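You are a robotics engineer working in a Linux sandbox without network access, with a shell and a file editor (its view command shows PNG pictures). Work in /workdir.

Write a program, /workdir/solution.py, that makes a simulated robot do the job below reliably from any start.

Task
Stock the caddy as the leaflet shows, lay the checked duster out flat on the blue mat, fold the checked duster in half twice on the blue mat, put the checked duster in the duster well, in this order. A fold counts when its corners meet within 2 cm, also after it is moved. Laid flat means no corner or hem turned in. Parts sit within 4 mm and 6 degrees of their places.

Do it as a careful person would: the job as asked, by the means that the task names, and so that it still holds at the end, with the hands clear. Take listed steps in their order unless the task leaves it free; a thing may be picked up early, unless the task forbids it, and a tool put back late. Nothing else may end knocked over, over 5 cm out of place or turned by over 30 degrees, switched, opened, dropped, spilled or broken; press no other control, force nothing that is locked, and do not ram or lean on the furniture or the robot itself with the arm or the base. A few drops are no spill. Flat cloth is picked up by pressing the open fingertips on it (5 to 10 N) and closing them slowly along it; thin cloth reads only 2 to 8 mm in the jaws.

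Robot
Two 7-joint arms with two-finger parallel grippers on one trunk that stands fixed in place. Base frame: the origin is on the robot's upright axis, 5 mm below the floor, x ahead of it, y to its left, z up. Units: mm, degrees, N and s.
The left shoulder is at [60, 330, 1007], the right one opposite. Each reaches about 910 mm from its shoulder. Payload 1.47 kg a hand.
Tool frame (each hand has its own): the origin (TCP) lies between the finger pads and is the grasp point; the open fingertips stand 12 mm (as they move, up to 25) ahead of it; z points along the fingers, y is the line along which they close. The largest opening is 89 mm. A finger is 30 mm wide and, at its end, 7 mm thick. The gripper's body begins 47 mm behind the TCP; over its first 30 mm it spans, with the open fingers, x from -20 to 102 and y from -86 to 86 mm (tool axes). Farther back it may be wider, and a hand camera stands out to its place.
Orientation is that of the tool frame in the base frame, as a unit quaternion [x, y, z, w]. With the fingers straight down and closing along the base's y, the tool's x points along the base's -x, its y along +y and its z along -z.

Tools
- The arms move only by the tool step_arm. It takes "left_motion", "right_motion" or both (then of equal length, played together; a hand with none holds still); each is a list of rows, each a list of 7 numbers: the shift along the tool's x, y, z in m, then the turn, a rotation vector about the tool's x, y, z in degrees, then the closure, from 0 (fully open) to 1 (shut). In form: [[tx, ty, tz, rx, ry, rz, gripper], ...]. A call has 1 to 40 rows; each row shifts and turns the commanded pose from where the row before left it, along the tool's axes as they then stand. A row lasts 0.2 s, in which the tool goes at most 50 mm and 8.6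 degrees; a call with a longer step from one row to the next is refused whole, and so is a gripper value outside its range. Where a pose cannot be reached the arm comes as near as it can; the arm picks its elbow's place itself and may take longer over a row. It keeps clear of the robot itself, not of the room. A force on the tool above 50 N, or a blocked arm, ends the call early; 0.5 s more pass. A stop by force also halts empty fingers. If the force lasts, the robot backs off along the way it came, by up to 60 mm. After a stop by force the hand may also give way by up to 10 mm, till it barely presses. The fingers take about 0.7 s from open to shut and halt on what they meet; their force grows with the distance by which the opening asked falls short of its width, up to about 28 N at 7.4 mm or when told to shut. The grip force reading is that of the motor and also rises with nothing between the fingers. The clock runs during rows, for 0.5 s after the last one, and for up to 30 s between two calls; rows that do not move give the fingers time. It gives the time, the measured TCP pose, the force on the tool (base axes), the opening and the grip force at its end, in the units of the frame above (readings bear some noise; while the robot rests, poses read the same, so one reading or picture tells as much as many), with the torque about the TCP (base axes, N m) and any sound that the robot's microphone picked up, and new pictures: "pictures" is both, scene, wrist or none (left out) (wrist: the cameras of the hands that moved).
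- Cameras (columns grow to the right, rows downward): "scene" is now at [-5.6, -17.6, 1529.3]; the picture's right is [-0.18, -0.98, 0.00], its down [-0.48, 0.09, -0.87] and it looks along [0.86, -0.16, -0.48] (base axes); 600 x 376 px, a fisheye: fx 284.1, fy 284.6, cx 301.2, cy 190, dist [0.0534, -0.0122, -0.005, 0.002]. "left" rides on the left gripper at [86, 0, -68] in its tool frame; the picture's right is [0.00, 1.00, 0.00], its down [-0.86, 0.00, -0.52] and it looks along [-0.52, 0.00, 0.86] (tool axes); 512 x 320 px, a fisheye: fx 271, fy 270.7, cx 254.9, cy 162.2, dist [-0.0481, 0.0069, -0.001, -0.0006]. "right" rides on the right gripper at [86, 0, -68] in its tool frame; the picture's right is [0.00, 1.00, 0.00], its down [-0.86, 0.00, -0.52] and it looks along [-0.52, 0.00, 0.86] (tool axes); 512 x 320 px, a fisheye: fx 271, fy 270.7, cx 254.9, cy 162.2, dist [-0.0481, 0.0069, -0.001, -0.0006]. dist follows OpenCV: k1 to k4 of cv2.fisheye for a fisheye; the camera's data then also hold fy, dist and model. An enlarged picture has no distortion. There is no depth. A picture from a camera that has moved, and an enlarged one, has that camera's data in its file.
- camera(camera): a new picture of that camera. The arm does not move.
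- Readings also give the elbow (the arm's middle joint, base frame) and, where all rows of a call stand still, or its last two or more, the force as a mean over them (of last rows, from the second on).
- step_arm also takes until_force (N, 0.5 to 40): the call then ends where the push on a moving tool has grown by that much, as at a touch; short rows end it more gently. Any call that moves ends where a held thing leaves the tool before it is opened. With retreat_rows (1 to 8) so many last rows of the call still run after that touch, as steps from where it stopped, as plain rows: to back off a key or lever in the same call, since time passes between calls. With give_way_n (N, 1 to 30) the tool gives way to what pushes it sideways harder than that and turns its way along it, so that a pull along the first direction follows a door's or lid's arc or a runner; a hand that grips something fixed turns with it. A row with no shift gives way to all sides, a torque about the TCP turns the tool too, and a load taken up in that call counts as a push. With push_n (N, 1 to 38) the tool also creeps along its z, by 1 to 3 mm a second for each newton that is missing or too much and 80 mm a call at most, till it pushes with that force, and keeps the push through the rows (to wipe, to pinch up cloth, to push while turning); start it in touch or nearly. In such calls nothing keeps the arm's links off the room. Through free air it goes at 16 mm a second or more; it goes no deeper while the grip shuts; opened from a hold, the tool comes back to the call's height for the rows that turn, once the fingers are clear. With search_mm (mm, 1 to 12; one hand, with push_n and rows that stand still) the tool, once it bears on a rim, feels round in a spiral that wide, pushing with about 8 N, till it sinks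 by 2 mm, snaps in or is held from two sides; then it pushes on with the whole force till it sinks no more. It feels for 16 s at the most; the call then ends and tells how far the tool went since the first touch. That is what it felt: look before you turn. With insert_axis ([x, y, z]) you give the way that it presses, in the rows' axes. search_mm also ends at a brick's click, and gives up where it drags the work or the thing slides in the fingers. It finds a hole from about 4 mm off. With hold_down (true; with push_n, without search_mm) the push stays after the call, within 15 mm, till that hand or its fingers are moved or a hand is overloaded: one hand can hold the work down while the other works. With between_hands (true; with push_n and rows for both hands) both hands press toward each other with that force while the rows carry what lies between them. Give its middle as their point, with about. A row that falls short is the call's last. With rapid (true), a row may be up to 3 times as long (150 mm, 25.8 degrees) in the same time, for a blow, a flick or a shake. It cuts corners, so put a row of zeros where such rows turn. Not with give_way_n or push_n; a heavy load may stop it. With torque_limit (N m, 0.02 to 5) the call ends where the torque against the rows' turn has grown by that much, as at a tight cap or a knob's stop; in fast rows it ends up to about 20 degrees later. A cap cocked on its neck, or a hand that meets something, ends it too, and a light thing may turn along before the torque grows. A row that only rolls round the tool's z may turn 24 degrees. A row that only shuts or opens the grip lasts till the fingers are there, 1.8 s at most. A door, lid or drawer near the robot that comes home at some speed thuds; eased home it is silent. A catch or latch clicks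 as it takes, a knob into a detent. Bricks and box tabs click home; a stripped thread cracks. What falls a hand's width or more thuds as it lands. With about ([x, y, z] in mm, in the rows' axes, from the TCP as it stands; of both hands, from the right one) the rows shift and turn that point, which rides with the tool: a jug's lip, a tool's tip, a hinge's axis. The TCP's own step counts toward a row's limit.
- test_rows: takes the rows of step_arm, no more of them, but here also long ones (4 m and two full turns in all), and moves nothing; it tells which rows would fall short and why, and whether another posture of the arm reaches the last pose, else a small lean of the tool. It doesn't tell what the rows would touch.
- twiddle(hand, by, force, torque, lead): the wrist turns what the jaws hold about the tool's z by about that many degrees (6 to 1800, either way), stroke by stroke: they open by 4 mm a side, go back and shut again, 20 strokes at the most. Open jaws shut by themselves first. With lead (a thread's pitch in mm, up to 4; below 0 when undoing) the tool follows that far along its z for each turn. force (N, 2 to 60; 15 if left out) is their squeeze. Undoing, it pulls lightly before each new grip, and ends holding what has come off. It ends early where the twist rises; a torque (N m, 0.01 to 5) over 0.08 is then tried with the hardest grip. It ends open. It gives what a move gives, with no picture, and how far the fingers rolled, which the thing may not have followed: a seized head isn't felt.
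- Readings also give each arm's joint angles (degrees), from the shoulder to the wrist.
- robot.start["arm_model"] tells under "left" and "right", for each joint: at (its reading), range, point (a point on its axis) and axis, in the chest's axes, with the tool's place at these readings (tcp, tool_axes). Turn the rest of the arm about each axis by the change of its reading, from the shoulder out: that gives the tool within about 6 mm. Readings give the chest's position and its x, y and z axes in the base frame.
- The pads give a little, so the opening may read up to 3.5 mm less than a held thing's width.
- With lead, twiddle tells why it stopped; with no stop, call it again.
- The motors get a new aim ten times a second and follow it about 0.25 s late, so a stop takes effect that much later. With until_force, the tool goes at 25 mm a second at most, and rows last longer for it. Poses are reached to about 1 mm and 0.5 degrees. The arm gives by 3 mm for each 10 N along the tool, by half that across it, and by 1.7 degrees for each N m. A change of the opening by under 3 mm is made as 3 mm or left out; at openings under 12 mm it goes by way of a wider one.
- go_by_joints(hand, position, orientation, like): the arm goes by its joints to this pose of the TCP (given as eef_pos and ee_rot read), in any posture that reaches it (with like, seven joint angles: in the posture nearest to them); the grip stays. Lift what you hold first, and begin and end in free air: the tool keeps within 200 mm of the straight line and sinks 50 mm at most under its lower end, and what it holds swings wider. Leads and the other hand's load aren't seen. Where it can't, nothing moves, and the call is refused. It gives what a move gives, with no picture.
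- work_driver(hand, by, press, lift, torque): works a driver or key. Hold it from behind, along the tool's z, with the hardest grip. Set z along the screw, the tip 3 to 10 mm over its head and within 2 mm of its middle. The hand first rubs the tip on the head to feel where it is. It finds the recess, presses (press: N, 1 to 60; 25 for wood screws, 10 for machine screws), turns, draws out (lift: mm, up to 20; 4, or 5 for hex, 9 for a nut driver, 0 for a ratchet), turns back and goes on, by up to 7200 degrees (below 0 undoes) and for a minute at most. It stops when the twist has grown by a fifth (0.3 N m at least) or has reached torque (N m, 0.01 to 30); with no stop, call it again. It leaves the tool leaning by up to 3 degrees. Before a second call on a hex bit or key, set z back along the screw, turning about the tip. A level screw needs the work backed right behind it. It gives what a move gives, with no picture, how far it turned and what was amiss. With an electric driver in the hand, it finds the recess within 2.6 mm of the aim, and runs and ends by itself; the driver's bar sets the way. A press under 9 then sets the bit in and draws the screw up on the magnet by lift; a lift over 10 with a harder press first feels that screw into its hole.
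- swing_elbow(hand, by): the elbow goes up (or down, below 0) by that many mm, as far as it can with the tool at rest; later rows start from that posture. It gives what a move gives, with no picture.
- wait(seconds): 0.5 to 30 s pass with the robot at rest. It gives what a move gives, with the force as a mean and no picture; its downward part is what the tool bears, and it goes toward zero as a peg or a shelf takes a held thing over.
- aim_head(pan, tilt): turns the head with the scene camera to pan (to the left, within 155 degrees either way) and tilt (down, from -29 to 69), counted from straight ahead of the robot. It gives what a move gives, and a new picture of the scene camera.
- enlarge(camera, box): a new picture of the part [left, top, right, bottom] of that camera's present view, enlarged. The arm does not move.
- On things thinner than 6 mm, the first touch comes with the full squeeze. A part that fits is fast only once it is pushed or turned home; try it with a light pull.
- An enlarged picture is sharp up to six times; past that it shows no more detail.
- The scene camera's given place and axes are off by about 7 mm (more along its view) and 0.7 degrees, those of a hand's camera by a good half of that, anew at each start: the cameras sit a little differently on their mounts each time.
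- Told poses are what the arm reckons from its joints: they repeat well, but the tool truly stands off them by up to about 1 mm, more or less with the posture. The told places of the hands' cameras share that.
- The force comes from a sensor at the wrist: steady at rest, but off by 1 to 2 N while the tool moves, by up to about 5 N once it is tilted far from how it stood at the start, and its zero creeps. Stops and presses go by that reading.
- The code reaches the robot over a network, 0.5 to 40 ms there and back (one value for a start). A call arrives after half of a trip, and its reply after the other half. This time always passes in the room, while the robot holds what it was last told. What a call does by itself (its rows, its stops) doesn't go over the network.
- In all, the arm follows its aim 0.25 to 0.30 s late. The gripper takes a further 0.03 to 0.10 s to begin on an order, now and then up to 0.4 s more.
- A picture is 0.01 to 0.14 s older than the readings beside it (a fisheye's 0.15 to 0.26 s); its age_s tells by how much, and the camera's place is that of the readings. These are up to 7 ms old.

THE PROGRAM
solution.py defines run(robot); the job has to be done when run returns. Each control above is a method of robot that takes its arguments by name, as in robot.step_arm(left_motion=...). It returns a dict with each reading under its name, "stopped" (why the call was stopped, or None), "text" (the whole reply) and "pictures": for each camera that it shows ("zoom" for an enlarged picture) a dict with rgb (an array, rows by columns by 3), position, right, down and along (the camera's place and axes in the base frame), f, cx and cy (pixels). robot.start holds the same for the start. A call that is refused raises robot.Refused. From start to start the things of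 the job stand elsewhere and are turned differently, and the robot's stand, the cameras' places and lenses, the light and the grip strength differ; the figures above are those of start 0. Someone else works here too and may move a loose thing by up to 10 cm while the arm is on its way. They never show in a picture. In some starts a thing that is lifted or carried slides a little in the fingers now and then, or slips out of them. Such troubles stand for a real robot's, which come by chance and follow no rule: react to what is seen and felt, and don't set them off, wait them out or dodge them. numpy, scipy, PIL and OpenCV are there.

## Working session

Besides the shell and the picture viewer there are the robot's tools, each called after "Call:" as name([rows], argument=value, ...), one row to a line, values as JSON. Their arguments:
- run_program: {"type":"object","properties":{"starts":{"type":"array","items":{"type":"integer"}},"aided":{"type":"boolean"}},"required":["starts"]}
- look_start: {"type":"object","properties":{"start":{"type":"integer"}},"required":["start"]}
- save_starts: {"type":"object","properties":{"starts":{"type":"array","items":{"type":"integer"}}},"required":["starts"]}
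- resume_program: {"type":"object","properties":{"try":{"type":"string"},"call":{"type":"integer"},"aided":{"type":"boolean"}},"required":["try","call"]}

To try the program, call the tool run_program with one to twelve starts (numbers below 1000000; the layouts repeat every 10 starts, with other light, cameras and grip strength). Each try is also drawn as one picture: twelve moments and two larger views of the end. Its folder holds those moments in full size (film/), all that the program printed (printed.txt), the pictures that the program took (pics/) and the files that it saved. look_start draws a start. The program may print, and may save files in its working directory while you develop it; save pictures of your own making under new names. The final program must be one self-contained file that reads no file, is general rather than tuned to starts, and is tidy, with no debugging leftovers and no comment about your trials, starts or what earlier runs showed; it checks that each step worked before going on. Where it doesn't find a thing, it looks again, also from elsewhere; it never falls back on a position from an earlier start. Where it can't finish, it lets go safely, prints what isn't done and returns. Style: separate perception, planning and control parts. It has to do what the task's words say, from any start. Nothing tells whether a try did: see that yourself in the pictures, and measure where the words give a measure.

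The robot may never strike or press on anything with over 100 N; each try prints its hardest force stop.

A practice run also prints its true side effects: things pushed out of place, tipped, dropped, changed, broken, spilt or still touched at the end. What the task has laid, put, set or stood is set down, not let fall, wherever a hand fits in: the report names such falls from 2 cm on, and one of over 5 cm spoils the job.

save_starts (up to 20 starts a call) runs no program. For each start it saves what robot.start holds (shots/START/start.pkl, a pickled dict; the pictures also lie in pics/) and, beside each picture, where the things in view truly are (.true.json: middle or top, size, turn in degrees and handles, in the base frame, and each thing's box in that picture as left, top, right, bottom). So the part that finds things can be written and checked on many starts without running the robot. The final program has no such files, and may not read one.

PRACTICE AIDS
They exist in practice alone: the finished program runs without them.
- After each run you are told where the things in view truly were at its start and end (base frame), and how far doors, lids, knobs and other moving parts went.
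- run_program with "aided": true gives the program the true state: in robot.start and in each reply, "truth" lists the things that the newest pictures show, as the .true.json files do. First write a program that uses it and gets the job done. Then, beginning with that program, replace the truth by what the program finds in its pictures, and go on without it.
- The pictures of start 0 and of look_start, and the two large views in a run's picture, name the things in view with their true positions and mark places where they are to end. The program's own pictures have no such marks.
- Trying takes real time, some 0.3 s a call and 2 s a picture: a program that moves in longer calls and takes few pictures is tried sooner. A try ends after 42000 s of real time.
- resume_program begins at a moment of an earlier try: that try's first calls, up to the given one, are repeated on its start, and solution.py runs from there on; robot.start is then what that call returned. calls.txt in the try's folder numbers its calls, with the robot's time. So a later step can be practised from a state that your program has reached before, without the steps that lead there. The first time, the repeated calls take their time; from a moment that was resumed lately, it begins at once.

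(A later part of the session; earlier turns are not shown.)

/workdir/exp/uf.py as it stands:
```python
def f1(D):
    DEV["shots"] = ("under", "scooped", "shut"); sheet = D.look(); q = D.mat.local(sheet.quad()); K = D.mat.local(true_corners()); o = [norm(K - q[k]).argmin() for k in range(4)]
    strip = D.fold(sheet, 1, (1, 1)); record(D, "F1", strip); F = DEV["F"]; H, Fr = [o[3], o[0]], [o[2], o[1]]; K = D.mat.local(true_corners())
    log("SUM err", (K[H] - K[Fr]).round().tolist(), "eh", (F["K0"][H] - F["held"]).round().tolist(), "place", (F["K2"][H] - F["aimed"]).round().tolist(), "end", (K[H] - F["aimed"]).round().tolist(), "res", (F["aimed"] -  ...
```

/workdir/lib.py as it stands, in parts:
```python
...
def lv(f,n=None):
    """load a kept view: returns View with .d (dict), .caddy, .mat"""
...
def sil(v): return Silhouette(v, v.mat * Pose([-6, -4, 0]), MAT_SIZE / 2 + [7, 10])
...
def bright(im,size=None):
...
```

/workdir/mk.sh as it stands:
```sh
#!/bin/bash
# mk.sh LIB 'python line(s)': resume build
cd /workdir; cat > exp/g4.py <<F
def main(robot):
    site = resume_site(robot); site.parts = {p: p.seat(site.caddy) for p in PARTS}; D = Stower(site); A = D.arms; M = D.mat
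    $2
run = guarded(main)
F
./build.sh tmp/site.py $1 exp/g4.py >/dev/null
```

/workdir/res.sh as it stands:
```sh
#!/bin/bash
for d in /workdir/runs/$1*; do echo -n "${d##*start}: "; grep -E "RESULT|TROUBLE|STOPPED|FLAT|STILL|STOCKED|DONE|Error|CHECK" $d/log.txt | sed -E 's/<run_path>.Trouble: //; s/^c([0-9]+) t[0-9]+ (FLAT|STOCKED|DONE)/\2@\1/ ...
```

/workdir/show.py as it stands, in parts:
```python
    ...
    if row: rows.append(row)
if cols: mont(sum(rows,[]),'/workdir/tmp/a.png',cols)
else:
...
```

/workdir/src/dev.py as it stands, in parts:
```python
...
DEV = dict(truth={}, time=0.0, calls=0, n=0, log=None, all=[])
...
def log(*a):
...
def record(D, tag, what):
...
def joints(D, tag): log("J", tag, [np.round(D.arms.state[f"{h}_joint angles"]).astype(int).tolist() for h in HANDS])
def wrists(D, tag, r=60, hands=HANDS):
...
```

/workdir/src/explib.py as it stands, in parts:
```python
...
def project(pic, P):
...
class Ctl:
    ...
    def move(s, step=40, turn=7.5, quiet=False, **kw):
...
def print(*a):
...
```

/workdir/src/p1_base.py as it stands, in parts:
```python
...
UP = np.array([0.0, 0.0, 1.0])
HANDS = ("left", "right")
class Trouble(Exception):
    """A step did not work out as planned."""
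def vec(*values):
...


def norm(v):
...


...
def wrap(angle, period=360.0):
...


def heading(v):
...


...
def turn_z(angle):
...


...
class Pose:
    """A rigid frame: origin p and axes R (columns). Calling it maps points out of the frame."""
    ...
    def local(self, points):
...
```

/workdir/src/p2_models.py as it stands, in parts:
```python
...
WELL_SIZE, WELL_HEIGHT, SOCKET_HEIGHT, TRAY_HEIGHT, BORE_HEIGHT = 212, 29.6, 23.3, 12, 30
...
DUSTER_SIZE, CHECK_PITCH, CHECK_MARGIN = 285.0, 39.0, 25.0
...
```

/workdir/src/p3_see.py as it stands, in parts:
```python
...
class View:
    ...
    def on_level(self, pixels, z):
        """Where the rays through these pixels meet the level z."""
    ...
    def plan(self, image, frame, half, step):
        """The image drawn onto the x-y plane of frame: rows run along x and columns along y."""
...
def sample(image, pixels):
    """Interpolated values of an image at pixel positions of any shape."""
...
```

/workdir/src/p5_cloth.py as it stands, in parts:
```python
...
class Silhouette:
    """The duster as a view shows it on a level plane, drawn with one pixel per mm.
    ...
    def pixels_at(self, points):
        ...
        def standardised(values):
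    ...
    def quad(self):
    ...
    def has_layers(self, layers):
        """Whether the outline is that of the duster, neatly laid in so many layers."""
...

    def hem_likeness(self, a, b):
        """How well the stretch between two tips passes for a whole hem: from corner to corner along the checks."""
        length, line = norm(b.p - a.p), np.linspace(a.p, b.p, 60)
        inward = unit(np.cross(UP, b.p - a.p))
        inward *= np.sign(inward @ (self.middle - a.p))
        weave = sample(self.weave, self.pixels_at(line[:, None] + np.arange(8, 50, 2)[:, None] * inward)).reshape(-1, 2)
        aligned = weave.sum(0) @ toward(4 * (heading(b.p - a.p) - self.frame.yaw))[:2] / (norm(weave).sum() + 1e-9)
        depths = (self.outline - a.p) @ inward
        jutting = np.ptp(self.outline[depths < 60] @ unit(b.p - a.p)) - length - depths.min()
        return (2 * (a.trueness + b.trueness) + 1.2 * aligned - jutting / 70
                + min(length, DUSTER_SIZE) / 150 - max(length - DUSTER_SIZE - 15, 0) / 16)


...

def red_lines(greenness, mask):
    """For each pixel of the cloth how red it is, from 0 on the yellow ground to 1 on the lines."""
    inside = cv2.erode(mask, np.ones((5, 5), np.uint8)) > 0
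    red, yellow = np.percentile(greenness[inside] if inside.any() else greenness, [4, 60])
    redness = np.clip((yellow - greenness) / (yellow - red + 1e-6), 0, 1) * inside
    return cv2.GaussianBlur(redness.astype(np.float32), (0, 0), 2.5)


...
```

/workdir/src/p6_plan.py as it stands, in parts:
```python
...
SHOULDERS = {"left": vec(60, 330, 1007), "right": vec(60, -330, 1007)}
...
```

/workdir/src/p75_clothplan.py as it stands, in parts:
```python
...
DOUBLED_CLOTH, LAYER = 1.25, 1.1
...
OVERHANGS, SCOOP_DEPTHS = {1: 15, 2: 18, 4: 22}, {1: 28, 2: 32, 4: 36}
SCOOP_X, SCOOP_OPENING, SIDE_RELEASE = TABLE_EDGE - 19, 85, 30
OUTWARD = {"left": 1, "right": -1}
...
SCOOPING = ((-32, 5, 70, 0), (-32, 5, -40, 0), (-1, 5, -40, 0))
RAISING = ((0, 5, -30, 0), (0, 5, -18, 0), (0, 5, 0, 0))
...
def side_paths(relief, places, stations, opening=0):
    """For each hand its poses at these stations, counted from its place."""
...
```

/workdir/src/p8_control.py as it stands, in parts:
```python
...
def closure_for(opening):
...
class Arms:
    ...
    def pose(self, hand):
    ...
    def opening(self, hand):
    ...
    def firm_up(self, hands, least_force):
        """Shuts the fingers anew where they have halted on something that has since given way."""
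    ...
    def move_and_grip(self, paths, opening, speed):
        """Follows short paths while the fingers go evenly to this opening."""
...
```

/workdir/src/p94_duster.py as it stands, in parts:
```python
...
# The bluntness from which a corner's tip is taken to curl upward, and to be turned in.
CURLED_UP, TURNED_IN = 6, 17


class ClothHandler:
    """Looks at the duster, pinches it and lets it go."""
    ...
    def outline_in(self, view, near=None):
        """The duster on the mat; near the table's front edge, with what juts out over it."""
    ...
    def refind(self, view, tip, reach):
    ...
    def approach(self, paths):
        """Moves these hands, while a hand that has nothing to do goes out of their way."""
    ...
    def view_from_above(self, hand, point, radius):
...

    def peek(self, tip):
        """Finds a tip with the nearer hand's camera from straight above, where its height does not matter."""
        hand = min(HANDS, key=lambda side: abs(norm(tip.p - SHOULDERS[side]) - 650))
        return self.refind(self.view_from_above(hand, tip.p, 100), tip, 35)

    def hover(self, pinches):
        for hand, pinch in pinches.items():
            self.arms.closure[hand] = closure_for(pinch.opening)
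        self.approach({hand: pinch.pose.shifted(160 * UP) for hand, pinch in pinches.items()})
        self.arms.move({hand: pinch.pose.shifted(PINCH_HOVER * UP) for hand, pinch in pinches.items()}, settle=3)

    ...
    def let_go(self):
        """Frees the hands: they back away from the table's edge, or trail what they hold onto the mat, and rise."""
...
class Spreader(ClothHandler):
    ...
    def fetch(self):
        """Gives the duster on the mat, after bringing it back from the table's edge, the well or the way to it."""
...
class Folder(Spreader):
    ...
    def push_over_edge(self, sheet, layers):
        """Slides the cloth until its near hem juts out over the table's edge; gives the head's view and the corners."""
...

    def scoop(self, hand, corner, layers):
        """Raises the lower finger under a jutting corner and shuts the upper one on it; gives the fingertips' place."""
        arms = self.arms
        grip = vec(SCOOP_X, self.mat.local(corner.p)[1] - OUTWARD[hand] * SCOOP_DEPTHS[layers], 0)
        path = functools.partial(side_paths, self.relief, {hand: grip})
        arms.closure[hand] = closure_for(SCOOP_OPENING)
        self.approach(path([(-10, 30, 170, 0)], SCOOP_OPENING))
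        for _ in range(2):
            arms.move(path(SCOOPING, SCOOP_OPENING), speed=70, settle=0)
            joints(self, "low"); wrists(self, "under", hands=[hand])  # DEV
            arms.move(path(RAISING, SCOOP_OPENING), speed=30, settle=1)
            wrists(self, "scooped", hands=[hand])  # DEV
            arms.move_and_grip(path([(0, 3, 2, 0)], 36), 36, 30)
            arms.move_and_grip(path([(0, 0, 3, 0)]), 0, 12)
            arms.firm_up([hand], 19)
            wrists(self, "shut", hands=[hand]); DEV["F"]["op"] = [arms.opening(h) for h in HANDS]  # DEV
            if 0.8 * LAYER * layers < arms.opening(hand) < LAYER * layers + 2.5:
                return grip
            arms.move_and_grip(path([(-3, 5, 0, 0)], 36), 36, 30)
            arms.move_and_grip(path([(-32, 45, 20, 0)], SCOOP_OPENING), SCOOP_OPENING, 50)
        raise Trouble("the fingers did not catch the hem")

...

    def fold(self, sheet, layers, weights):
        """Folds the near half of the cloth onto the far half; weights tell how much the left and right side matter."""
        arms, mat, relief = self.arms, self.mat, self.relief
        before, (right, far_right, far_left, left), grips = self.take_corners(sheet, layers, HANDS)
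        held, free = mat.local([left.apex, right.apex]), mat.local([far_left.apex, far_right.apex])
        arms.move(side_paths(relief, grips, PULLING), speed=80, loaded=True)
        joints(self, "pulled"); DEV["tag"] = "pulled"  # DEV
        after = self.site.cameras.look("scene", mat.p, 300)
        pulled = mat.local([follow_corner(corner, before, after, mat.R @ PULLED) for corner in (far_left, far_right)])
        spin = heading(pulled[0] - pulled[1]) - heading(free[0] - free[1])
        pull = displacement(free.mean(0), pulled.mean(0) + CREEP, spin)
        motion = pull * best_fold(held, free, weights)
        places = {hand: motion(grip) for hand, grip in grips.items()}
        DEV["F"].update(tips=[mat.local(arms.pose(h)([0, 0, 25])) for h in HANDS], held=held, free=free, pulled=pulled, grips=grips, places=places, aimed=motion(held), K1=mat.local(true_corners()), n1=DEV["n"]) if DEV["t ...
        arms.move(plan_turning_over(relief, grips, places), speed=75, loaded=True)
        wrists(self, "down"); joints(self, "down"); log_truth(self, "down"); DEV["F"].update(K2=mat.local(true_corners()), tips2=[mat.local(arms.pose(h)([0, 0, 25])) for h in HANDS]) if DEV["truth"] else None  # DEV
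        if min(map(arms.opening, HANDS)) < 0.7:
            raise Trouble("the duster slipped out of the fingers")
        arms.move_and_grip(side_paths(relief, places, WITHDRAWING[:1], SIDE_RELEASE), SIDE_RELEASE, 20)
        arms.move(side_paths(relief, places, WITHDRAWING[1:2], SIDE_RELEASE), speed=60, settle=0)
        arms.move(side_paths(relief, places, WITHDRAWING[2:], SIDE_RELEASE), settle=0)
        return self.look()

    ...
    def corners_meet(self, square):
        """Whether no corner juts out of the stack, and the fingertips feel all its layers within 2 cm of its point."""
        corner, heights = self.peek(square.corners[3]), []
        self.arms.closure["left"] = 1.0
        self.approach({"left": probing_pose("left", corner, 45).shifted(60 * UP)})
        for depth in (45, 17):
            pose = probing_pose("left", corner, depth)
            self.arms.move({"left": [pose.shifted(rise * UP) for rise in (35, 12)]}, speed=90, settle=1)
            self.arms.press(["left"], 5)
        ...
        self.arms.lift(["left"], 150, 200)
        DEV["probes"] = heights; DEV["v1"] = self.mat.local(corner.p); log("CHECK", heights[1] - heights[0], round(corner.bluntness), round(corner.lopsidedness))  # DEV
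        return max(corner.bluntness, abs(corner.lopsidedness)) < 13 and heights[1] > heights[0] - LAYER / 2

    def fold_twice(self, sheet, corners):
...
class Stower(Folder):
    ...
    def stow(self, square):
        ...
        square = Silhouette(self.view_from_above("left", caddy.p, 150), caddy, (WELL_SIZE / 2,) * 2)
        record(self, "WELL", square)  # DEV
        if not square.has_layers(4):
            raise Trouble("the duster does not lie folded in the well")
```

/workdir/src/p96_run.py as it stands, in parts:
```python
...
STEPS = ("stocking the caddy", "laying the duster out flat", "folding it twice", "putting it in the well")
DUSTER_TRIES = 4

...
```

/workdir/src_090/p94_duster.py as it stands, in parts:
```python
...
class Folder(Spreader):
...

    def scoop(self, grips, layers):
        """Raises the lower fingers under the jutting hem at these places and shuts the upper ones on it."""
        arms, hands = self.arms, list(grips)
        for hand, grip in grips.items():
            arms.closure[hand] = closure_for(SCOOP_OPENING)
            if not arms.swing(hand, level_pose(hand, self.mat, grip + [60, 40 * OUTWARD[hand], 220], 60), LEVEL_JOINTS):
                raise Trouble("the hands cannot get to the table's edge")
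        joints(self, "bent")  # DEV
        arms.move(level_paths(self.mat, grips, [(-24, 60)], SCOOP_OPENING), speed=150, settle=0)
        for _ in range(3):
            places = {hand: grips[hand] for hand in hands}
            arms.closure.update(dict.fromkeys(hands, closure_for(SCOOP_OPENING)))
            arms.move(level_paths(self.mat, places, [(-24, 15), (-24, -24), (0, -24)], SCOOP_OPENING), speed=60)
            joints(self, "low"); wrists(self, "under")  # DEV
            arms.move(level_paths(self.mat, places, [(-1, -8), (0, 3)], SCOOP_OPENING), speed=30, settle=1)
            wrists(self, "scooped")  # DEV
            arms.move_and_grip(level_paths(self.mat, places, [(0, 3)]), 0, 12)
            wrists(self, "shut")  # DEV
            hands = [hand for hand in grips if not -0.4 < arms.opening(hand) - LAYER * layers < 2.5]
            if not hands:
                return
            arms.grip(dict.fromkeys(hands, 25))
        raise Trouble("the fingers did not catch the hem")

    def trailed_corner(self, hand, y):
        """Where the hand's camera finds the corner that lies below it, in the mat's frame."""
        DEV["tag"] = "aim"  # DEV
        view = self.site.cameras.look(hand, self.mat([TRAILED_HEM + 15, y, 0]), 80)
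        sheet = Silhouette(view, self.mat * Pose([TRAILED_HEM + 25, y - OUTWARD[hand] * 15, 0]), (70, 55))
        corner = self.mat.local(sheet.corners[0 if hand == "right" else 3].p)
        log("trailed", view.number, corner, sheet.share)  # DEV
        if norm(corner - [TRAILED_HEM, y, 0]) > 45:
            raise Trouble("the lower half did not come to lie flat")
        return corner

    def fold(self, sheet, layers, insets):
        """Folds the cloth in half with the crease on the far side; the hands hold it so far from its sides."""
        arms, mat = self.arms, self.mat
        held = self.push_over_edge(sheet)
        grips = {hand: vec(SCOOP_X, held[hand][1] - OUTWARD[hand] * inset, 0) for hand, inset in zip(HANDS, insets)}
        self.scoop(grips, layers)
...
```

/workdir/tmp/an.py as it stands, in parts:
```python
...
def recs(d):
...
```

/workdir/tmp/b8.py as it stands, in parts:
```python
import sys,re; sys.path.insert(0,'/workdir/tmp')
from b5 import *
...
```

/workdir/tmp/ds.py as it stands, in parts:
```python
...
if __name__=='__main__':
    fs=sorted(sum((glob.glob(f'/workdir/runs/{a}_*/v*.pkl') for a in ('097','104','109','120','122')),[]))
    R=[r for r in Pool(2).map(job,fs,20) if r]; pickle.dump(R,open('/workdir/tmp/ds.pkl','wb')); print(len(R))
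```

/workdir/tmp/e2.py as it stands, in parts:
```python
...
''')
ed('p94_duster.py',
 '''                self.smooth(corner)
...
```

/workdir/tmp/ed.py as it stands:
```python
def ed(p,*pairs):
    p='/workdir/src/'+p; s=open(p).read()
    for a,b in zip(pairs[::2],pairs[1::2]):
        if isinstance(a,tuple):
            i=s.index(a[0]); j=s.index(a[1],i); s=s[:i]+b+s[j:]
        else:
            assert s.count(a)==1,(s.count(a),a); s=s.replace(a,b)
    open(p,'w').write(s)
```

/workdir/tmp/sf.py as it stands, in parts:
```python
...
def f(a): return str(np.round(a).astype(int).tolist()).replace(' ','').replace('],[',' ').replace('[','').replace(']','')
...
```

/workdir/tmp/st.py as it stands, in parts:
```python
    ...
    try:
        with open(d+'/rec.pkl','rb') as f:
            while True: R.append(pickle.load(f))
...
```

```bash
cd /workdir && python3 - <<'E'
import sys; sys.path.insert(0,'/workdir/tmp')
from ed import ed
ed('p94_duster.py',('    def scoop(self, hand, corner, layers):','    def fold(self'),
'''    def scoop(self, grips, layers):
        """Raises the lower fingers under the jutting hem at these places, and shuts the upper ones on it."""
        arms = self.arms
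        arms.closure.update(dict.fromkeys(grips, closure_for(SCOOP_OPENING)))
        self.approach(side_paths(self.relief, grips, [(-10, 30, 170, 0)], SCOOP_OPENING))
        for _ in range(2):
            path = functools.partial(side_paths, self.relief, grips)
            arms.move(path(SCOOPING, SCOOP_OPENING), speed=70, settle=0)
            joints(self, "low"); wrists(self, "under", hands=grips)  # DEV
            arms.move(path(RAISING, SCOOP_OPENING), speed=30, settle=1)
            wrists(self, "scooped", hands=grips)  # DEV
            arms.move_and_grip(path([(0, 3, 2, 0)], 36), 36, 30)
            arms.move_and_grip(path([(0, 0, 3, 0)]), 0, 12)
            arms.firm_up(grips, 19)
            wrists(self, "shut", hands=grips); DEV["F"]["op"] = [arms.opening(h) for h in HANDS]  # DEV
            grips = {hand: grip for hand, grip in grips.items()
                     if not 0.8 * LAYER * layers < arms.opening(hand) < LAYER * layers + 2.5}
            if not grips:
                return
            arms.move_and_grip(side_paths(self.relief, grips, [(-3, 5, 0, 0)], 36), 36, 30)
            arms.move_and_grip(side_paths(self.relief, grips, [(-32, 45, 20, 0)], SCOOP_OPENING), SCOOP_OPENING, 50)
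        raise Trouble("the fingers did not catch the hem")

    def take_corners(self, sheet, layers, hands):
        """Grips the near corners by their faces; gives the head's view and the corners from before, and the grips.

        Only the open cloth is wide enough for both hands to do so at once.
        """
        for _ in range(3):
            if not sheet.has_layers(layers):
                break
            try:
                view, corners = self.push_over_edge(sheet, layers)
                grips = {hand: vec(SCOOP_X, self.mat.local(corners[k].p)[1] - OUTWARD[hand] * SCOOP_DEPTHS[layers], 0)
                         for hand, k in zip(hands, (3, 0))}
                for crew in [hands] if layers == 1 else [[hand] for hand in hands]:
                    self.scoop({hand: grips[hand] for hand in crew}, layers)
                return view, corners, grips
            except Trouble:
                log("TROUBLE", traceback.format_exc().splitlines()[-1])  # DEV
                self.let_go()
                sheet = self.fetch()
        raise Trouble("the duster's corners could not be taken")

''')
E
./mk.sh exp/uf.py 'f1(D)'
```

```text
(no output)
```

Call:
resume_program(try="120_start197", call=257, aided=true)

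```text
start 197: the program ran to its end; ended at 602 s after 50 calls; force stops 0; side effects: none; picture: runs/131_start197/film.png
truly, at the start (base frame, mm): chalk carton middle [525.0, 593.0, 785.0], turned -86.0 degrees; chalk carton middle [531.0, 505.0, 785.0], turned -86.0 degrees; chalk carton middle [538.0, 418.0, 785.0], turned -86.0 degrees; chalk carton middle [557.0, 206.0, 785.0], turned 16.0 degrees; board rubber middle [623.0, 126.0, 758.0], turned 132.0 degrees; chalk holder middle [710.0, 172.0, 795.0], turned -86.0 degrees; checked duster middle [705.0, -111.0, 749.0], its own corners [[679.0, -59.0, 733.0], [618.0, -80.0, 740.0], [744.0, -180.0, 733.0], [738.0, -51.0, 739.0]], 26% lying open; blue mat top [719.0, -102.0, 732.0], turned -86.0 degrees; duster well top [719.0, 328.0, 748.0], turned -86.0 degrees; caddy kit board middle [665.0, 395.0, 749.0], turned -86.0 degrees; blackboard caddy middle [713.0, 399.0, 760.0], turned -86.0 degrees
truly, at the end (base frame, mm): chalk carton middle [727.0, 544.0, 790.0], turned -85.0 degrees; chalk carton middle [623.0, 536.0, 790.0], turned -85.0 degrees; chalk carton middle [779.0, 548.0, 790.0], turned -86.0 degrees; chalk carton middle [676.0, 540.0, 790.0], turned 94.0 degrees; board rubber middle [753.0, 469.0, 766.0], turned 95.0 degrees; chalk holder middle [641.0, 460.0, 802.0], turned -57.0 degrees; checked duster middle [628.0, -79.0, 734.0], its own corners [[700.0, -222.0, 736.0], [704.0, -216.0, 746.0], [688.0, 70.0, 739.0], [691.0, 68.0, 739.0]], 50% lying open; blue mat top [719.0, -102.0, 732.0], turned -86.0 degrees; duster well top [719.0, 328.0, 748.0], turned -86.0 degrees; blackboard caddy middle [714.0, 399.0, 760.0], turned -86.0 degrees; caddy kit board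 middle [665.0, 395.0, 749.0], turned -86.0 degrees
```

```bash
cd /workdir; grep -E "SUM|RESULT|TROUBLE|STOP|under|scooped|shut|Error|follow|off " runs/131_*/log.txt | cut -c1-250
```

```text
c24 t556    off right [ 736.3 -222.2  848.1    9.1   19.8    3.1] 3.30 0.39 109.01 [-12.00 39.30 25.40 92.80 -27.20 33.10 16.70] []
c33 t572    under [10 11] [[64,-118,6],[-216,-102,-9],[-217,173,-1],[74,169,12]] open 0.98 top 11 [[-219.1  113.4  -11.1] [-218.8  -51.   -12. ]] [84.80 84.80] [[-0.2  0.   0.2] [-0.1  1.6  2.1]]
c36 t574    scooped [12 13] [[64,-118,6],[-218,-103,16],[-216,169,19],[74,169,12]] open 0.97 top 21 [[-224.3  111.9   28.1] [-224.1  -49.8   29.3]] [84.80 84.80] [[-0.4  0.4  0.3] [-0.1  1.9  1.8]]
c40 t579    shut [14 15] [[61,-115,6],[-216,-106,21],[-213,168,22],[62,174,12]] open 0.95 top 21 [[-224.6  140.1    3. ] [-223.8  -78.6    3.6]] [1.70 2.10] [[-2.6 -0.4  1.8] [-0.2  2.   2.3]]
c42 t582 follow 1.00
c42 t582 follow 1.00
c50 t602 RESULT F1 12.00 
c50 t602 SUM err [[-3.00 2.00 0.00] [4.00 6.00 10.00]] eh [[3.00 3.00 -1.00] [4.00 6.00 -9.00]] place [[-18.00 -7.00 36.00] [-5.00 3.00 34.00]] end [[5.00 7.00 8.00] [7.00 -2.00 15.00]] res [[4.00 -1.00 0.00] [3.00 0.00 0.00]]
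```

```bash
cd /workdir; grep -n -E "LEFT ON|shut|firmed|catch|RESULT|FLAT" runs/122_start202/log.txt | sed -E 's/open [0-9.]+ top [0-9]+//' | cut -c1-215 | head -40
```

```text
73:c164 t338 firmed [[2.40 14.50]]
83:c202 t410 firmed [[2.40 17.40]]
143:c384 t781 firmed [[1.60 27.80]]
194:c584 t1203 firmed [[2.00 27.70]]
216:c682 t1392 firmed [[2.40 27.80]]
224:c708 t1444 firmed [[0.00 23.10]]
226:c717 t1458 firmed [[2.00 28.00]]
248:c768 t1559 firmed [[1.60 27.80]]
257:c802 t1626 firmed [[2.40 27.70]]
259:c808 t1636 firmed [[1.60 27.70]]
285:c924 t1886 firmed [[2.80 28.00]]
295:c941 t1927 firmed [[3.20 20.10]]
312:c991 t2033 firmed [[2.40 21.20]]
347:c1174 t2411 firmed [[2.40 28.10]]
374:c1325 t2714 FLAT
381:c1353 t2767    shut [274] [[61,-101,0],[-218,-104,-11],[-225,169,21],[52,177,13]]  [[-224.   142.2    3.5] [-168.8 -353.   327.7]] [2.00 88.80] [[-0.7  1.2  0.4] [-0.4  0.5  0.1]]
385:c1359 t2787 firmed [[2.00 6.10]]
386:c1360 t2788 firmed [[1.60 28.50]]
387:c1361 t2788    shut [275] [[60,-101,0],[-217,-108,22],[-225,169,21],[52,177,13]]  [[-224.1  142.2    3.5] [-223.7  -78.3    2.7]] [2.00 1.60] [[-1.   1.   0.5] [-2.   0.5  1.1]]
395:c1370 t2808 RESULT F1 21.00 
396:c1370 t2808 LEFT ON TOP True
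400:c1387 t2845 RESULT TURNED 21.00 
407:c1414 t2897    shut [288] [[55,167,0],[54,169,21],[-213,172,27],[-224,151,18]]  [[-223.8  129.5    4.1] [-170.6 -352.1  326.7]] [2.80 88.40] [[-1.6  0.8  3. ] [-0.1  0.6  0.2]]
411:c1420 t2912    shut [289] [[55,167,0],[54,169,21],[-213,172,27],[-224,151,18]]  [[-223.8  129.3    4.1] [-222.9   60.1    2.2]] [2.80 10.40] [[-1.4  0.3  3.1] [-1.5  1.   1. ]]
415:c1427 t2926    shut [290] [[55,167,0],[54,169,21],[-213,172,27],[-224,151,18]]  [[-223.9  129.2    4.1] [-223.6   59.9    2.8]] [2.80 10.40] [[-1.8  0.5  3.1] [-1.3  1.   0.9]]
416:c1429 t2930 TROUBLE <run_path>.Trouble: the fingers did not catch the hem
429:c1472 t3011    shut [300] [[54,171,0],[53,173,21],[-219,173,28],[-228,150,16]]  [[-224.6  130.8    4.4] [-173.2 -350.1  329.4]] [2.80 88.40] [[-1.2  0.4  3.2] [0.1 0.7 0.1]]
433:c1478 t3026    shut [301] [[53,170,0],[53,172,21],[-219,173,28],[-228,150,16]]  [[-224.7  130.6    4.4] [-222.9   61.3    2.6]] [2.40 10.00] [[-1.5  0.1  3.1] [-1.3  1.7  0.9]]
437:c1485 t3040    shut [302] [[53,170,0],[53,172,21],[-219,173,28],[-229,150,16]]  [[-224.8  130.6    4.4] [-223.6   61.6    3.6]] [2.40 10.00] [[-1.1  0.3  2.9] [-1.3  1.7  1. ]]
438:c1487 t3044 TROUBLE <run_path>.Trouble: the fingers did not catch the hem
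451:c1530 t3127 firmed [[2.40 27.90]]
452:c1531 t3127    shut [312] [[53,175,0],[53,177,21],[-216,177,28],[-229,154,15]]  [[-223.9  136.8    3.4] [-168.6 -352.7  327.2]] [2.40 88.80] [[-0.8  0.8  1.9] [0.  0.9 0.4]]
456:c1537 t3141    shut [313] [[53,175,0],[53,177,21],[-216,177,28],[-229,154,14]]  [[-224.   136.4    3.4] [-224.    66.     2.7]] [2.40 10.00] [[-1.  -0.5  2.5] [-1.1  2.6  0.8]]
460:c1544 t3156    shut [314] [[53,175,0],[53,177,21],[-216,177,28],[-229,154,14]]  [[-223.9  136.4    3.4] [-224.3   65.1    2.9]] [2.40 10.00] [[-0.7 -1.   2.1] [-1.3  2.7  0.9]]
461:c1546 t3160 TROUBLE <run_path>.Trouble: the fingers did not catch the hem
509:c1726 t3500 firmed [[2.00 27.40]]
533:c1823 t3700 firmed [[0.00 22.80]]
562:c1944 t3932 firmed [[1.60 25.50]]
584:c2045 t4126 firmed [[1.60 28.40]]
597:c2072 t4183 firmed [[2.40 27.60]]
```

```bash
cd /workdir && cat > tmp/b9.py <<'E'
import sys; sys.path.insert(0,'/workdir/tmp')
from b5 import *
grid=np.array(list(itertools.product(np.arange(14,52,2.),repeat=2))); ideal=np.exp(-(wrap(grid-CHECK_MARGIN,CHECK_PITCH)/5.6)**2).max(1); ideal-=ideal.mean()
sh=np.array(list(itertools.product(range(-12,26),repeat=2)))
T=[]
for r in rows:
    if 'WELL' not in r: continue
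    W=r['WELL']; K=W['K'][r['L']]; w=norm(K[:,None]-K).max(); v=lv(r['d']+f"/v{W['n']:03d}.pkl"); S=Silhouette(v,v.caddy,(WELL_SIZE/2,)*2); Kb=v.mat(K)
    c=min(S.corners,key=lambda c:norm(c.p-Kb.mean(0))); t=S.refind(c,35); A=np.array([turn_z(a)@c.inward for a in (-45,45)])
    sc=sample(S.checks,S.pixels_at(t.p+(grid+sh[:,None])@A))@ideal; s=sh[sc.argmax()]; s2=(t.p+s@A-c.p)@A.T
    Fr=Pose(t.p+15*A.sum(0)+2*UP,turn_z(heading(A[0]))); im=bright(v.plan(v.rgb,Fr,(35,35),0.5))[:140,:140].copy()
    for q,col in zip(Kb,((0,0,255),(0,255,255),(255,0,255),(0,255,0))): q=Fr.local(v.on_level(v.project(q),Fr.p[2]))[:2]+35; cv2.circle(im,(int(q[1]*2),int(q[0]*2)),2,col,-1)
    cv2.putText(im,f"{r['run'][-3:]} W{w:.0f} {f(s)}",(2,135),0,.42,(0,0,0),1)
    T.append((w,r['run'],s,s2,t.bluntness,t.lopsidedness,S.share*4,im))
T.sort(key=lambda t:-t[0])
for t in T[:12]: print(t[1],round(t[0]),f(t[2]),f(t[3]),round(t[4]),round(t[5]),round(t[6],2))
X=np.array([[t[0],*t[2],t[2].sum(),t[2].max(),*t[3],t[3].max(),t[4],abs(t[5]),t[6]] for t in T]); print(np.corrcoef(X.T)[0],X.mean(0),X.std(0),sep='\n')
ims=[t[-1] for t in T[:8]+T[20:28]]; cv2.imwrite('/workdir/tmp/a.png',np.vstack([np.hstack(ims[:8]),np.hstack(ims[8:])])[...,::-1])
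E
python3 tmp/b9.py 104,109,120,122
```

```text
122_203 32 18,4 16,1 -3 -2 1.15
104_113 30 15,11 19,10 1 3 1.14
109_133 26 14,3 12,15 7 -9 1.13
122_211 24 0,-3 8,7 10 2 1.12
120_191 24 19,-1 22,6 2 -3 1.15
120_194 22 -6,4 6,14 10 0 1.18
122_214 22 6,4 5,3 2 -3 1.11
109_137 20 13,7 14,8 2 -1 1.16
104_111 19 -3,10 21,23 8 3 1.01
109_141 19 13,3 16,8 21 4 1.12
104_115 19 17,4 19,7 3 -1 1.12
122_206 18 9,3 9,5 0 -1 1.08
[ 1.    0.43  0.13  0.4   0.5   0.49  0.26  0.53 -0.09 -0.09  0.13]
[15.66  5.82  3.    8.82  7.52  9.1   6.79 10.29  5.38  3.26  1.12]
[5.75 6.04 4.46 7.82 5.12 5.54 4.41 5.2  5.71 6.07 0.03]
```

View /workdir/tmp/a.png

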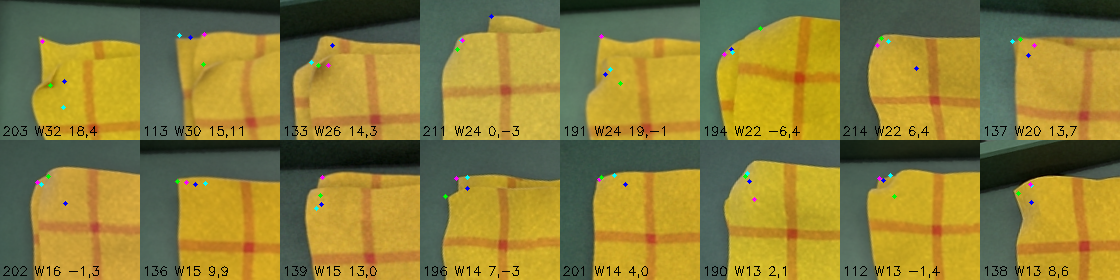

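```bash
cd /workdir && cat > tmp/b10.py <<'E'
import sys; sys.path.insert(0,'/workdir/tmp')
from b5 import *
grid=np.array(list(itertools.product(np.arange(14,52,2.),repeat=2))); ideal=np.exp(-(wrap(grid-CHECK_MARGIN,CHECK_PITCH)/5.6)**2).max(1); ideal-=ideal.mean()
sh=np.array(list(itertools.product(range(-12,26),repeat=2)))
def setb(S,t):
    A=np.array([turn_z(a)@t.inward for a in (-45,45)]); O=(S.outline-t.p)@A.T; O=O[norm(O)<40]; org=O.min(0)
    s=sh[(sample(S.checks,S.pixels_at(t.p+(grid+sh[:,None])@A))@ideal).argmax()]; return s,s-org
T=[]
for r in rows:
    if 'WELL' not in r: continue
    W=r['WELL']; K=W['K'][r['L']]; w=norm(K[:,None]-K).max(); v=lv(r['d']+f"/v{W['n']:03d}.pkl"); S=Silhouette(v,v.caddy,(WELL_SIZE/2,)*2); Kb=v.mat(K)
    c=min(S.corners,key=lambda c:norm(c.p-Kb.mean(0))); a=setb(S,S.refind(c,35))
    P=r['PROBED']; v=lv(r['d']+f"/v{P['n']-1:03d}.pkl"); S=sil(v); Q=sil(lv(r['d']+f"/v{P['n']-2:03d}.pkl")); t=S.refind(Q.corners[3],35); b=setb(S,t)
    T.append((w,r['run'],norm(P['K'][:,None]-P['K']).max(),*b,*a,t.bluntness))
T.sort(key=lambda t:-t[0])
for i,t in enumerate(T):
    if i<12 or max(t[3].max(),t[5].max())>11 or max(t[4].max(),t[6].max())>14: print(t[1],f'W{t[0]:.0f} P{t[2]:.0f} mat',f(t[3]),f(t[4]),'well',f(t[5]),f(t[6]),round(t[7]))
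X=np.array([[t[0],t[2]]+[g(t[k]) for k in (3,4,5,6) for g in (np.max,lambda a:norm(np.maximum(a,0)))] for t in T]); print(np.corrcoef(X.T)[:2],X.mean(0),X.std(0),sep='\n')
E
python3 tmp/b10.py 104,109,120,122
```

```text
122_203 W32 P35 mat 8,-4 10,6 well 18,4 18,8 8
104_113 W30 P28 mat 9,11 15,13 well 15,11 19,12 3
109_133 W26 P24 mat 1,11 10,19 well 14,3 16,16 11
122_211 W24 P18 mat -3,0 3,8 well 0,-3 12,6 6
120_191 W24 P23 mat 14,2 15,5 well 19,-1 20,6 3
120_194 W22 P19 mat -1,8 6,14 well -6,4 6,16 4
122_214 W22 P21 mat 2,7 8,11 well 6,4 8,10 5
109_137 W20 P19 mat 6,7 10,9 well 13,7 14,10 3
104_111 W19 P18 mat 3,6 6,10 well -3,10 9,15 9
109_141 W19 P13 mat 8,8 12,10 well 13,3 15,9 4
104_115 W19 P18 mat 8,8 12,9 well 17,4 20,7 2
122_206 W18 P22 mat 5,4 8,8 well 9,3 12,7 4
120_192 W17 P11 mat 2,1 8,8 well 9,-3 15,9 6
109_130 W17 P25 mat 2,7 8,20 well 1,9 11,16 7
109_135 W16 P12 mat 9,3 9,8 well 16,4 17,10 1
109_139 W15 P14 mat 9,1 11,6 well 13,0 17,8 3
109_143 W12 P14 mat -6,11 2,15 well 2,6 5,9 7
109_132 W11 P7 mat 3,9 6,11 well 7,13 10,15 3
[[1.   0.87 0.39 0.4  0.53 0.56 0.5  0.48 0.63 0.64]
 [0.87 1.   0.34 0.33 0.53 0.51 0.43 0.41 0.54 0.52]]
[15.66 15.38  5.77  6.44  9.79 11.61  7.52  8.18 12.05 14.02]
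[5.75 5.55 3.36 3.73 3.43 3.92 5.12 5.43 3.83 4.46]
```

```bash
cd /workdir && for f in runs/{097,104,109,110,120,122}_*/log.txt; do awk -v f=$f '/RESULT F2/{r=$5} /CHECK/{ if ($4<-0.35 || $5>=12 || $6>=12 || $6<=-12 || r>26) print f, "F2",r,$4,$5,$6}' $f; done; grep -n "CHECK_MARGIN" src/*.py | cut -c1-170
```

```text
runs/104_start113/log.txt F2 28.00 0.70 2 2
runs/109_start133/log.txt F2 27.00 0.20 11 1
runs/110_start151/log.txt F2  0.70 13 0
runs/110_start152/log.txt F2  0.80 12 1
runs/120_start190/log.txt F2 41.00 -0.90 2 -2
runs/120_start194/log.txt F2 24.00 -1.10 2 -4
runs/120_start199/log.txt F2 120.00 0.50 10 2
runs/122_start203/log.txt F2 19.00 0.10 14 -1
runs/122_start203/log.txt F2 31.00 0.20 7 -7
src/p2_models.py:156:DUSTER_SIZE, CHECK_PITCH, CHECK_MARGIN = 285.0, 39.0, 25.0
src/p5_cloth.py:82:        ideal = standardised(np.exp(-(wrap(grid - CHECK_MARGIN, CHECK_PITCH) / 5.6) ** 2).max(1))
```

```bash
cd /workdir && python3 - <<'E'
import sys; sys.path.insert(0,'/workdir/tmp')
from ed import ed
ed('p5_cloth.py','ideal = standardised(np.exp(-(wrap(grid - CHECK_MARGIN, CHECK_PITCH) / 5.6) ** 2).max(1))','ideal = standardised(ideal_checks(grid))',
'''    def hem_likeness(self, a, b):''','''    def setback(self, corner):
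        """How far the top layer, as its checks tell, stays behind the layers under it at this corner."""
        hems = np.array([turn_z(angle) @ corner.inward for angle in (-45, 45)])
        outline = (self.outline - corner.p) @ hems.T
        outermost = outline[norm(outline) < norm(outline).min() + 40].min(0)
        grid, shifts = (np.array(list(itertools.product(span, repeat=2))) for span in (range(14, 52, 2), range(-6, 30)))
        seen = sample(self.checks, self.pixels_at(corner.p + (outermost + grid + shifts[:, None]) @ hems))
        return shifts[(seen @ (ideal_checks(grid) - ideal_checks(grid).mean())).argmax()].max()

    def hem_likeness(self, a, b):''',
'''def red_lines(greenness, mask):''','''def ideal_checks(places):
    """How red the duster is at these distances from two of its hems."""
    return np.exp(-(wrap(places - CHECK_MARGIN, CHECK_PITCH) / 5.6) ** 2).max(-1)


def red_lines(greenness, mask):''')
E
cat > tmp/b11.py <<'E'
import sys; sys.path.insert(0,'/workdir/tmp')
from sf import *
T=[]
for d in sorted(sum((glob.glob(f'/workdir/runs/{a}_*') for a in sys.argv[1].split(',')),[])):
    if not os.path.exists(d+'/rec.pkl'): continue
    for r in recs(d):
        sp=norm(r['K'][:,None]-r['K']).max()
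        if r['tag']=='PROBED':
            try: S=sil(lv(d+f"/v{r['n']-1:03d}.pkl")); Q=sil(lv(d+f"/v{r['n']-2:03d}.pkl")); P=(sp,S.setback(S.refind(Q.corners[3],35)),Q.setback(Q.corners[3]))
            except Exception as e: P=(sp,-1,-1)
        if r['tag']=='WELL':
            v=lv(d+f"/v{r['n']:03d}.pkl"); S=Silhouette(v,v.caddy,(WELL_SIZE/2,)*2); k=norm(S.quad()-v.mat(r['K']).mean(0)).argmin()
            T.append((sp,d[-3:],k,S.setback(S.corners[2]),*P))
print('; '.join(f"{t[1]} k{t[2]} W{t[0]:.0f}:{t[3]} P{t[4]:.0f}:{t[5]},{t[6]}".replace(' k2','') for t in sorted(T)))
E
python3 tmp/b11.py 104,109,120,122; python3 - <<'E'
import sys; sys.path.insert(0,'/workdir')
from lib import *
for d in sorted(glob.glob('/workdir/runs/110_*')):
    for fn in sorted(glob.glob(d+'/v*.pkl'))[::-1]:
        v=lv(fn)
        if v.d['name']=='left' and norm((v.pose.p-v.caddy.p)[:2])<60 and 190<v.pose.p[2]-v.caddy.p[2]<230:
            S=Silhouette(v,v.caddy,(WELL_SIZE/2,)*2); print(d[-3:],S.setback(S.corners[2]),end='; '); break
E
```

```text
114 W6:8 P10:7,11; 119 W6:9 P11:6,7; 124 W9:9 P12:5,6; 122 W9:8 P9:8,6; 186 W9:5 P13:5,5; 117 W10:12 P12:8,11; 132 W11:15 P7:11,15; 184 W11:10 P10:9,13; 116 W11:14 P8:8,15; 134 W11:9 P13:8,11; 209 W11:4 P9:5,6; 205 W12:14 P12:13,11; 207 W12:11 P13:9,7; 195 W12:6 P11:7,5; 143 W12:10 P14:14,18; 198 W13:11 P14:7,7; 138 W13:13 P14:9,8; 112 W13:11 P13:10,14; 190 W13:12 P13:10,9; 201 W14:10 P13:8,9; 196 W14:9 P14:8,8; 139 W15:18 P14:11,11; 136 W15:11 P12:9,10; 202 W16:8 P16:6,10; 135 W16:17 P12:9,10; 110 W16:10 P14:6,10; 208 W17:12 P12:11,13; 130 W17:16 P25:20,22; 192 W17:15 P11:9,7; 193 W17:8 P16:7,8; 118 W17:10 P16:11,15; 197 W18:10 P21:13,16; 206 W18:12 P22:8,9; 115 W19:20 P18:12,13; 141 W19:15 P13:12,11; 111 W19:15 P18:11,14; 137 W20:14 P19:10,9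; 214 W22:10 P21:11,13; 194 W22:16 P19:14,17; 191 W24:20 P23:15,13; 211 W24:11 P18:8,9; 133 W26:17 P24:19,21; 113 W30:19 P28:15,16; 203 W32:19 P35:10,11; 199 W121:24 P115:22,29
150 9; 151 16; 152 9; 153 3; 154 15; 155 10; 156 24; 157 9; 158 14; 159 13; 161 9; 163 11; 
```

```bash
cd /workdir && python3 - <<'E'
import sys; sys.path.insert(0,'/workdir/tmp')
from ed import ed
ed('p94_duster.py',('    def peek(self, tip):','    def hover('),
'''    def close_view(self, tip):
        """A tip as the nearer hand's camera sees it from straight above, where its height does not matter."""
        hand = min(HANDS, key=lambda side: abs(norm(tip.p - SHOULDERS[side]) - 650))
        return self.view_from_above(hand, tip.p, 100)

    def peek(self, tip):
        return self.refind(self.close_view(tip), tip, 35)

''',
'''        corner, heights = self.peek(square.corners[3]), []
''','''        view, heights = self.close_view(square.corners[3]), []
        corner = self.refind(view, square.corners[3], 35)
        log("CHECK setback", self.outline_in(view).setback(corner), round(corner.bluntness), round(corner.lopsidedness))  # DEV
        if max(corner.bluntness, abs(corner.lopsidedness), self.outline_in(view).setback(corner)) >= MOST_JUTTING:
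            return False
''',
'''        return max(corner.bluntness, abs(corner.lopsidedness)) < 13 and heights[1] > heights[0] - LAYER / 2
''','''        return heights[1] > heights[0] - LAYER / 2
''',
'''log("CHECK", heights[1] - heights[0], round(corner.bluntness), round(corner.lopsidedness))''','''log("CHECK", heights[1] - heights[0])''',
'''CURLED_UP, TURNED_IN = 6, 17
''','''CURLED_UP, TURNED_IN = 6, 17
# How far a folded layer may be seen to jut out; its curled tip may lie a few mm farther off.
MOST_JUTTING = 15
''',
'''        record(self, "WELL", square)  # DEV
        if not square.has_layers(4):
''','''        record(self, "WELL", square); log("CHECK well", square.setback(square.corners[2]))  # DEV
        if not square.has_layers(4) or square.setback(square.corners[2]) > MOST_JUTTING:
''')
ed('p96_run.py','DUSTER_TRIES = 4','DUSTER_TRIES = 6')
E
./mk.sh exp/uf.py 'DEV["quad"] = sheet = D.look(); C = [D.peek(c) for c in sheet.corners]; D.stow(D.fold_twice(sheet, C)); D.let_go(); log("REDO"); D.spread(-45); log("DONE")'
```

```text
(no output)
```

Call:
resume_program(try="120_start197", call=257, aided=true)

```text
start 197: the program ran to its end; ended at 1287 s after 380 calls; force stops 0; side effects: none; picture: runs/132_start197/film.png
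truly, at the start (base frame, mm): chalk carton middle [525.0, 593.0, 785.0], turned -86.0 degrees; chalk carton middle [531.0, 505.0, 785.0], turned -86.0 degrees; chalk carton middle [538.0, 418.0, 785.0], turned -86.0 degrees; chalk carton middle [557.0, 206.0, 785.0], turned 16.0 degrees; board rubber middle [623.0, 126.0, 758.0], turned 132.0 degrees; chalk holder middle [710.0, 172.0, 795.0], turned -86.0 degrees; checked duster middle [705.0, -111.0, 749.0], its own corners [[679.0, -59.0, 733.0], [618.0, -80.0, 740.0], [744.0, -180.0, 733.0], [738.0, -51.0, 739.0]], 26% lying open; blue mat top [719.0, -102.0, 732.0], turned -86.0 degrees; duster well top [719.0, 328.0, 748.0], turned -86.0 degrees; caddy kit board middle [665.0, 395.0, 749.0], turned -86.0 degrees; blackboard caddy middle [713.0, 399.0, 760.0], turned -86.0 degrees
truly, at the end (base frame, mm): chalk carton middle [727.0, 544.0, 790.0], turned -85.0 degrees; chalk carton middle [624.0, 536.0, 790.0], turned -85.0 degrees; chalk carton middle [779.0, 548.0, 790.0], turned -86.0 degrees; chalk carton middle [676.0, 540.0, 790.0], turned 94.0 degrees; board rubber middle [753.0, 469.0, 766.0], turned 95.0 degrees; chalk holder middle [641.0, 460.0, 802.0], turned -57.0 degrees; checked duster middle [697.0, -56.0, 733.0], its own corners [[837.0, -185.0, 744.0], [827.0, 88.0, 743.0], [544.0, 77.0, 733.0], [563.0, -206.0, 733.0]], 95% lying open; blue mat top [719.0, -102.0, 732.0], turned -86.0 degrees; duster well top [719.0, 328.0, 748.0], turned -86.0 degrees; caddy kit board middle [665.0, 395.0, 749.0], turned -86.0 degrees; blackboard caddy middle [714.0, 399.0, 760.0], turned -86.0 degrees
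```

```bash
cd /workdir; ./res.sh 132; sed -n '/REDO/,$p' runs/132_*/log.txt | grep -vE "pair|restore|down" | cut -c1-190 | head -70
```

```text
197: F1=10 T=10 F2=10 c120 CHECK setback 12 4 0 c128 CHECK 0.00 P=9 WELL=9 c168 CHECK well 11 FLAT@380 DONE@380 
c170 t865 REDO
c172 t866 LOOK 42 share 0.00 [0 0 0 0] rag 0 | [[110,487,18],[107,489,20],[109,486,21],[103,491,21]] open 0.25 top 30
c180 t889 firmed [[4.40 27.40]]
c181 t890 gather 43 [[left [ 28.1 422.5] [-0.  0.  0.] 40 4.40]] [[-0.1 -0.1  5. ]]
c190 t911 LOOK 45 share 0.21 [170 117 171 123] rag 42 | [[-96,143,2],[-72,112,2],[9,62,2],[11,63,2]] open 0.21 top 44
c197 t925 gather 46 [[right [-29.4  -2.2] [45.  0.  0.] 37 2.30]] [[ 1.4 -0.9  6.9]]
c201 t935 LOOK 47 share 0.35 [104 269 154 256] rag 35 | [[-56,50,2],[-101,209,10],[-56,12,2],[7,-73,61]] open 0.31 top 99
c208 t948 gather 48 [[left [-94.5 177.2] [2. 0. 0.] 37 2.30]] [[0.  1.7 7.2]]
c210 t958 width 332.48 [0.  2.5 0.6] [2.70 2.10]
c218 t972 LOOK 50 share 0.50 [142 330 243 147] rag 15 | [[-125,47,2],[49,192,15],[-67,-29,4],[88,-71,2]] open 0.44 top 26
c225 t986 gather 51 [[left [-105.5   43.8] [-99.   0.   0.] 28 0.00]] [[-1.4  0.2  7. ]]
c233 t998 gather 52 [[left [-96.2  41.8] [-99.   0.   0.] 32 2.10]] [[-1.5  0.2  6.5]]
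c238 t1007 gather 53 [[right [  54.2 -109.8] [24. 15.  6.] 37 2.30]] [[ 0.2 -1.   7. ]]
c240 t1014 width 249.36 [-0.1  2.6  0.8] [2.10 2.30]
c248 t1031 LOOK 55 share 0.63 [182 248 269 210] rag 18 | [[93,177,22],[-127,117,13],[-47,-10,2],[88,-73,9]] open 0.59 top 27
c255 t1047 gather 56 [[left [-87.7 115.4] [-137.    0.    0.] 37 2.30]] [[-1.   1.4  7.3]]
c260 t1054 gather 57 [[right [-40.4 -50.8] [158.   0.   0.] 28 0.00]] [[-0.2 -1.1  6.9]]
c268 t1068 firmed [[2.30 17.20]]
c269 t1068 gather 58 [[right [-37.  -44.6] [158.   0.   0.] 32 2.30]] [[-0.5 -1.1  7.5]]
c271 t1077 width 200.62 [0.3 2.1 0.8] [2.30 2.30]
c278 t1092    off right [ 540. -590. 1100.    0.    0.    0.] 4.64 0.56 60.00 [-19.60 14.00 -11.10 78.30 2.90 87.80 -30.00] []
c279 t1092 LOOK 60 share 0.85 [300 233 292 244] rag 13 | [[-150,194,2],[127,183,8],[91,36,3],[-159,-5,3]] open 0.79 top 19
c286 t1106 gather 61 [[left [111.6 178.1] [-52.  22. -28.] 28 2.10]] [[1.1 1.3 6.5]]
c291 t1114 gather 62 [[right [-139.6  188.1] [36. 16. 12.] 28 0.80]] [[0.  1.8 6.8]]
c299 t1127 firmed [[0.00 22.60]]
c300 t1128 gather 63 [[right [-139.6  183.7] [36. 16. 12.] 32 0.00]] [[-0.5  1.8  6.9]]
c308 t1140 gather 64 [[right [-136.5  184.8] [36. 16. 12.] 37 2.10]] [[-0.9  1.7  7.1]]
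c310 t1150 width 279.96 [-0.4  2.6  0.6] [2.10 1.70]
c318 t1166 LOOK 66 share 1.03 [289 296 288 286] rag 5 | [[111,-91,13],[118,182,11],[-160,192,2],[-163,-94,2]] open 0.96 top 12
c326 t1179 peek 70 [[[-163.  -96.] 3] [[106. -96.] 15] [[115. 189.] 9] [[-159.  189.] 3]]
c332 t1193 smooth 70 [[right [102.9 -92.2] [49. 18. 16.] 0 50.00]] [[-0.3  1.3  5.2]]
c335 t1201 lifted [0.2 0.2 0.7] [-0.3  1.2  9.2]
c344 t1220 smooth 70 [[left [111.  185.7] [-41.  20. -13.] 0 50.40]] [[-1.   0.1  4.9]]
c347 t1228 lifted [0.1 0.1 0.2] [-1.2 -0.8  8.7]
c351 t1234 LOOK 71 share 1.03 [287 294 290 287] rag 5 | [[114,-91,13],[123,181,12],[-160,192,2],[-161,-93,2]] open 0.95 top 12
c356 t1244    off right [ 540. -590. 1100.    0.    0.    0.] 3.16 0.34 60.00 [-27.90 15.20 -0.30 75.60 -0.20 89.40 -28.20] []
c359 t1246 peek 75 [[[-162.  -95.] 3] [[106. -96.] 16] [[115. 187.] 11] [[-157.  190.] 3]]
c365 t1260 smooth 75 [[right [102.2 -92.6] [49. 18. 16.] 0 50.00]] [[-0.4  1.2  5.5]]
c368 t1268 lifted [0.5 0.5 0.6] [-1.4  1.1  8.6]
c372 t1275 LOOK 76 share 1.02 [287 294 290 287] rag 5 | [[113,-92,13],[123,181,12],[-160,191,2],[-161,-93,2]] open 0.95 top 12
c380 t1287 peek 80 [[[-161.  -96.] 3] [[105. -96.] 15] [[116. 186.] 11] [[-158.  190.] 2]]
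c380 t1287 misfit 5.32 7.72 True
c380 t1287 FLAT
c380 t1287 DONE
```

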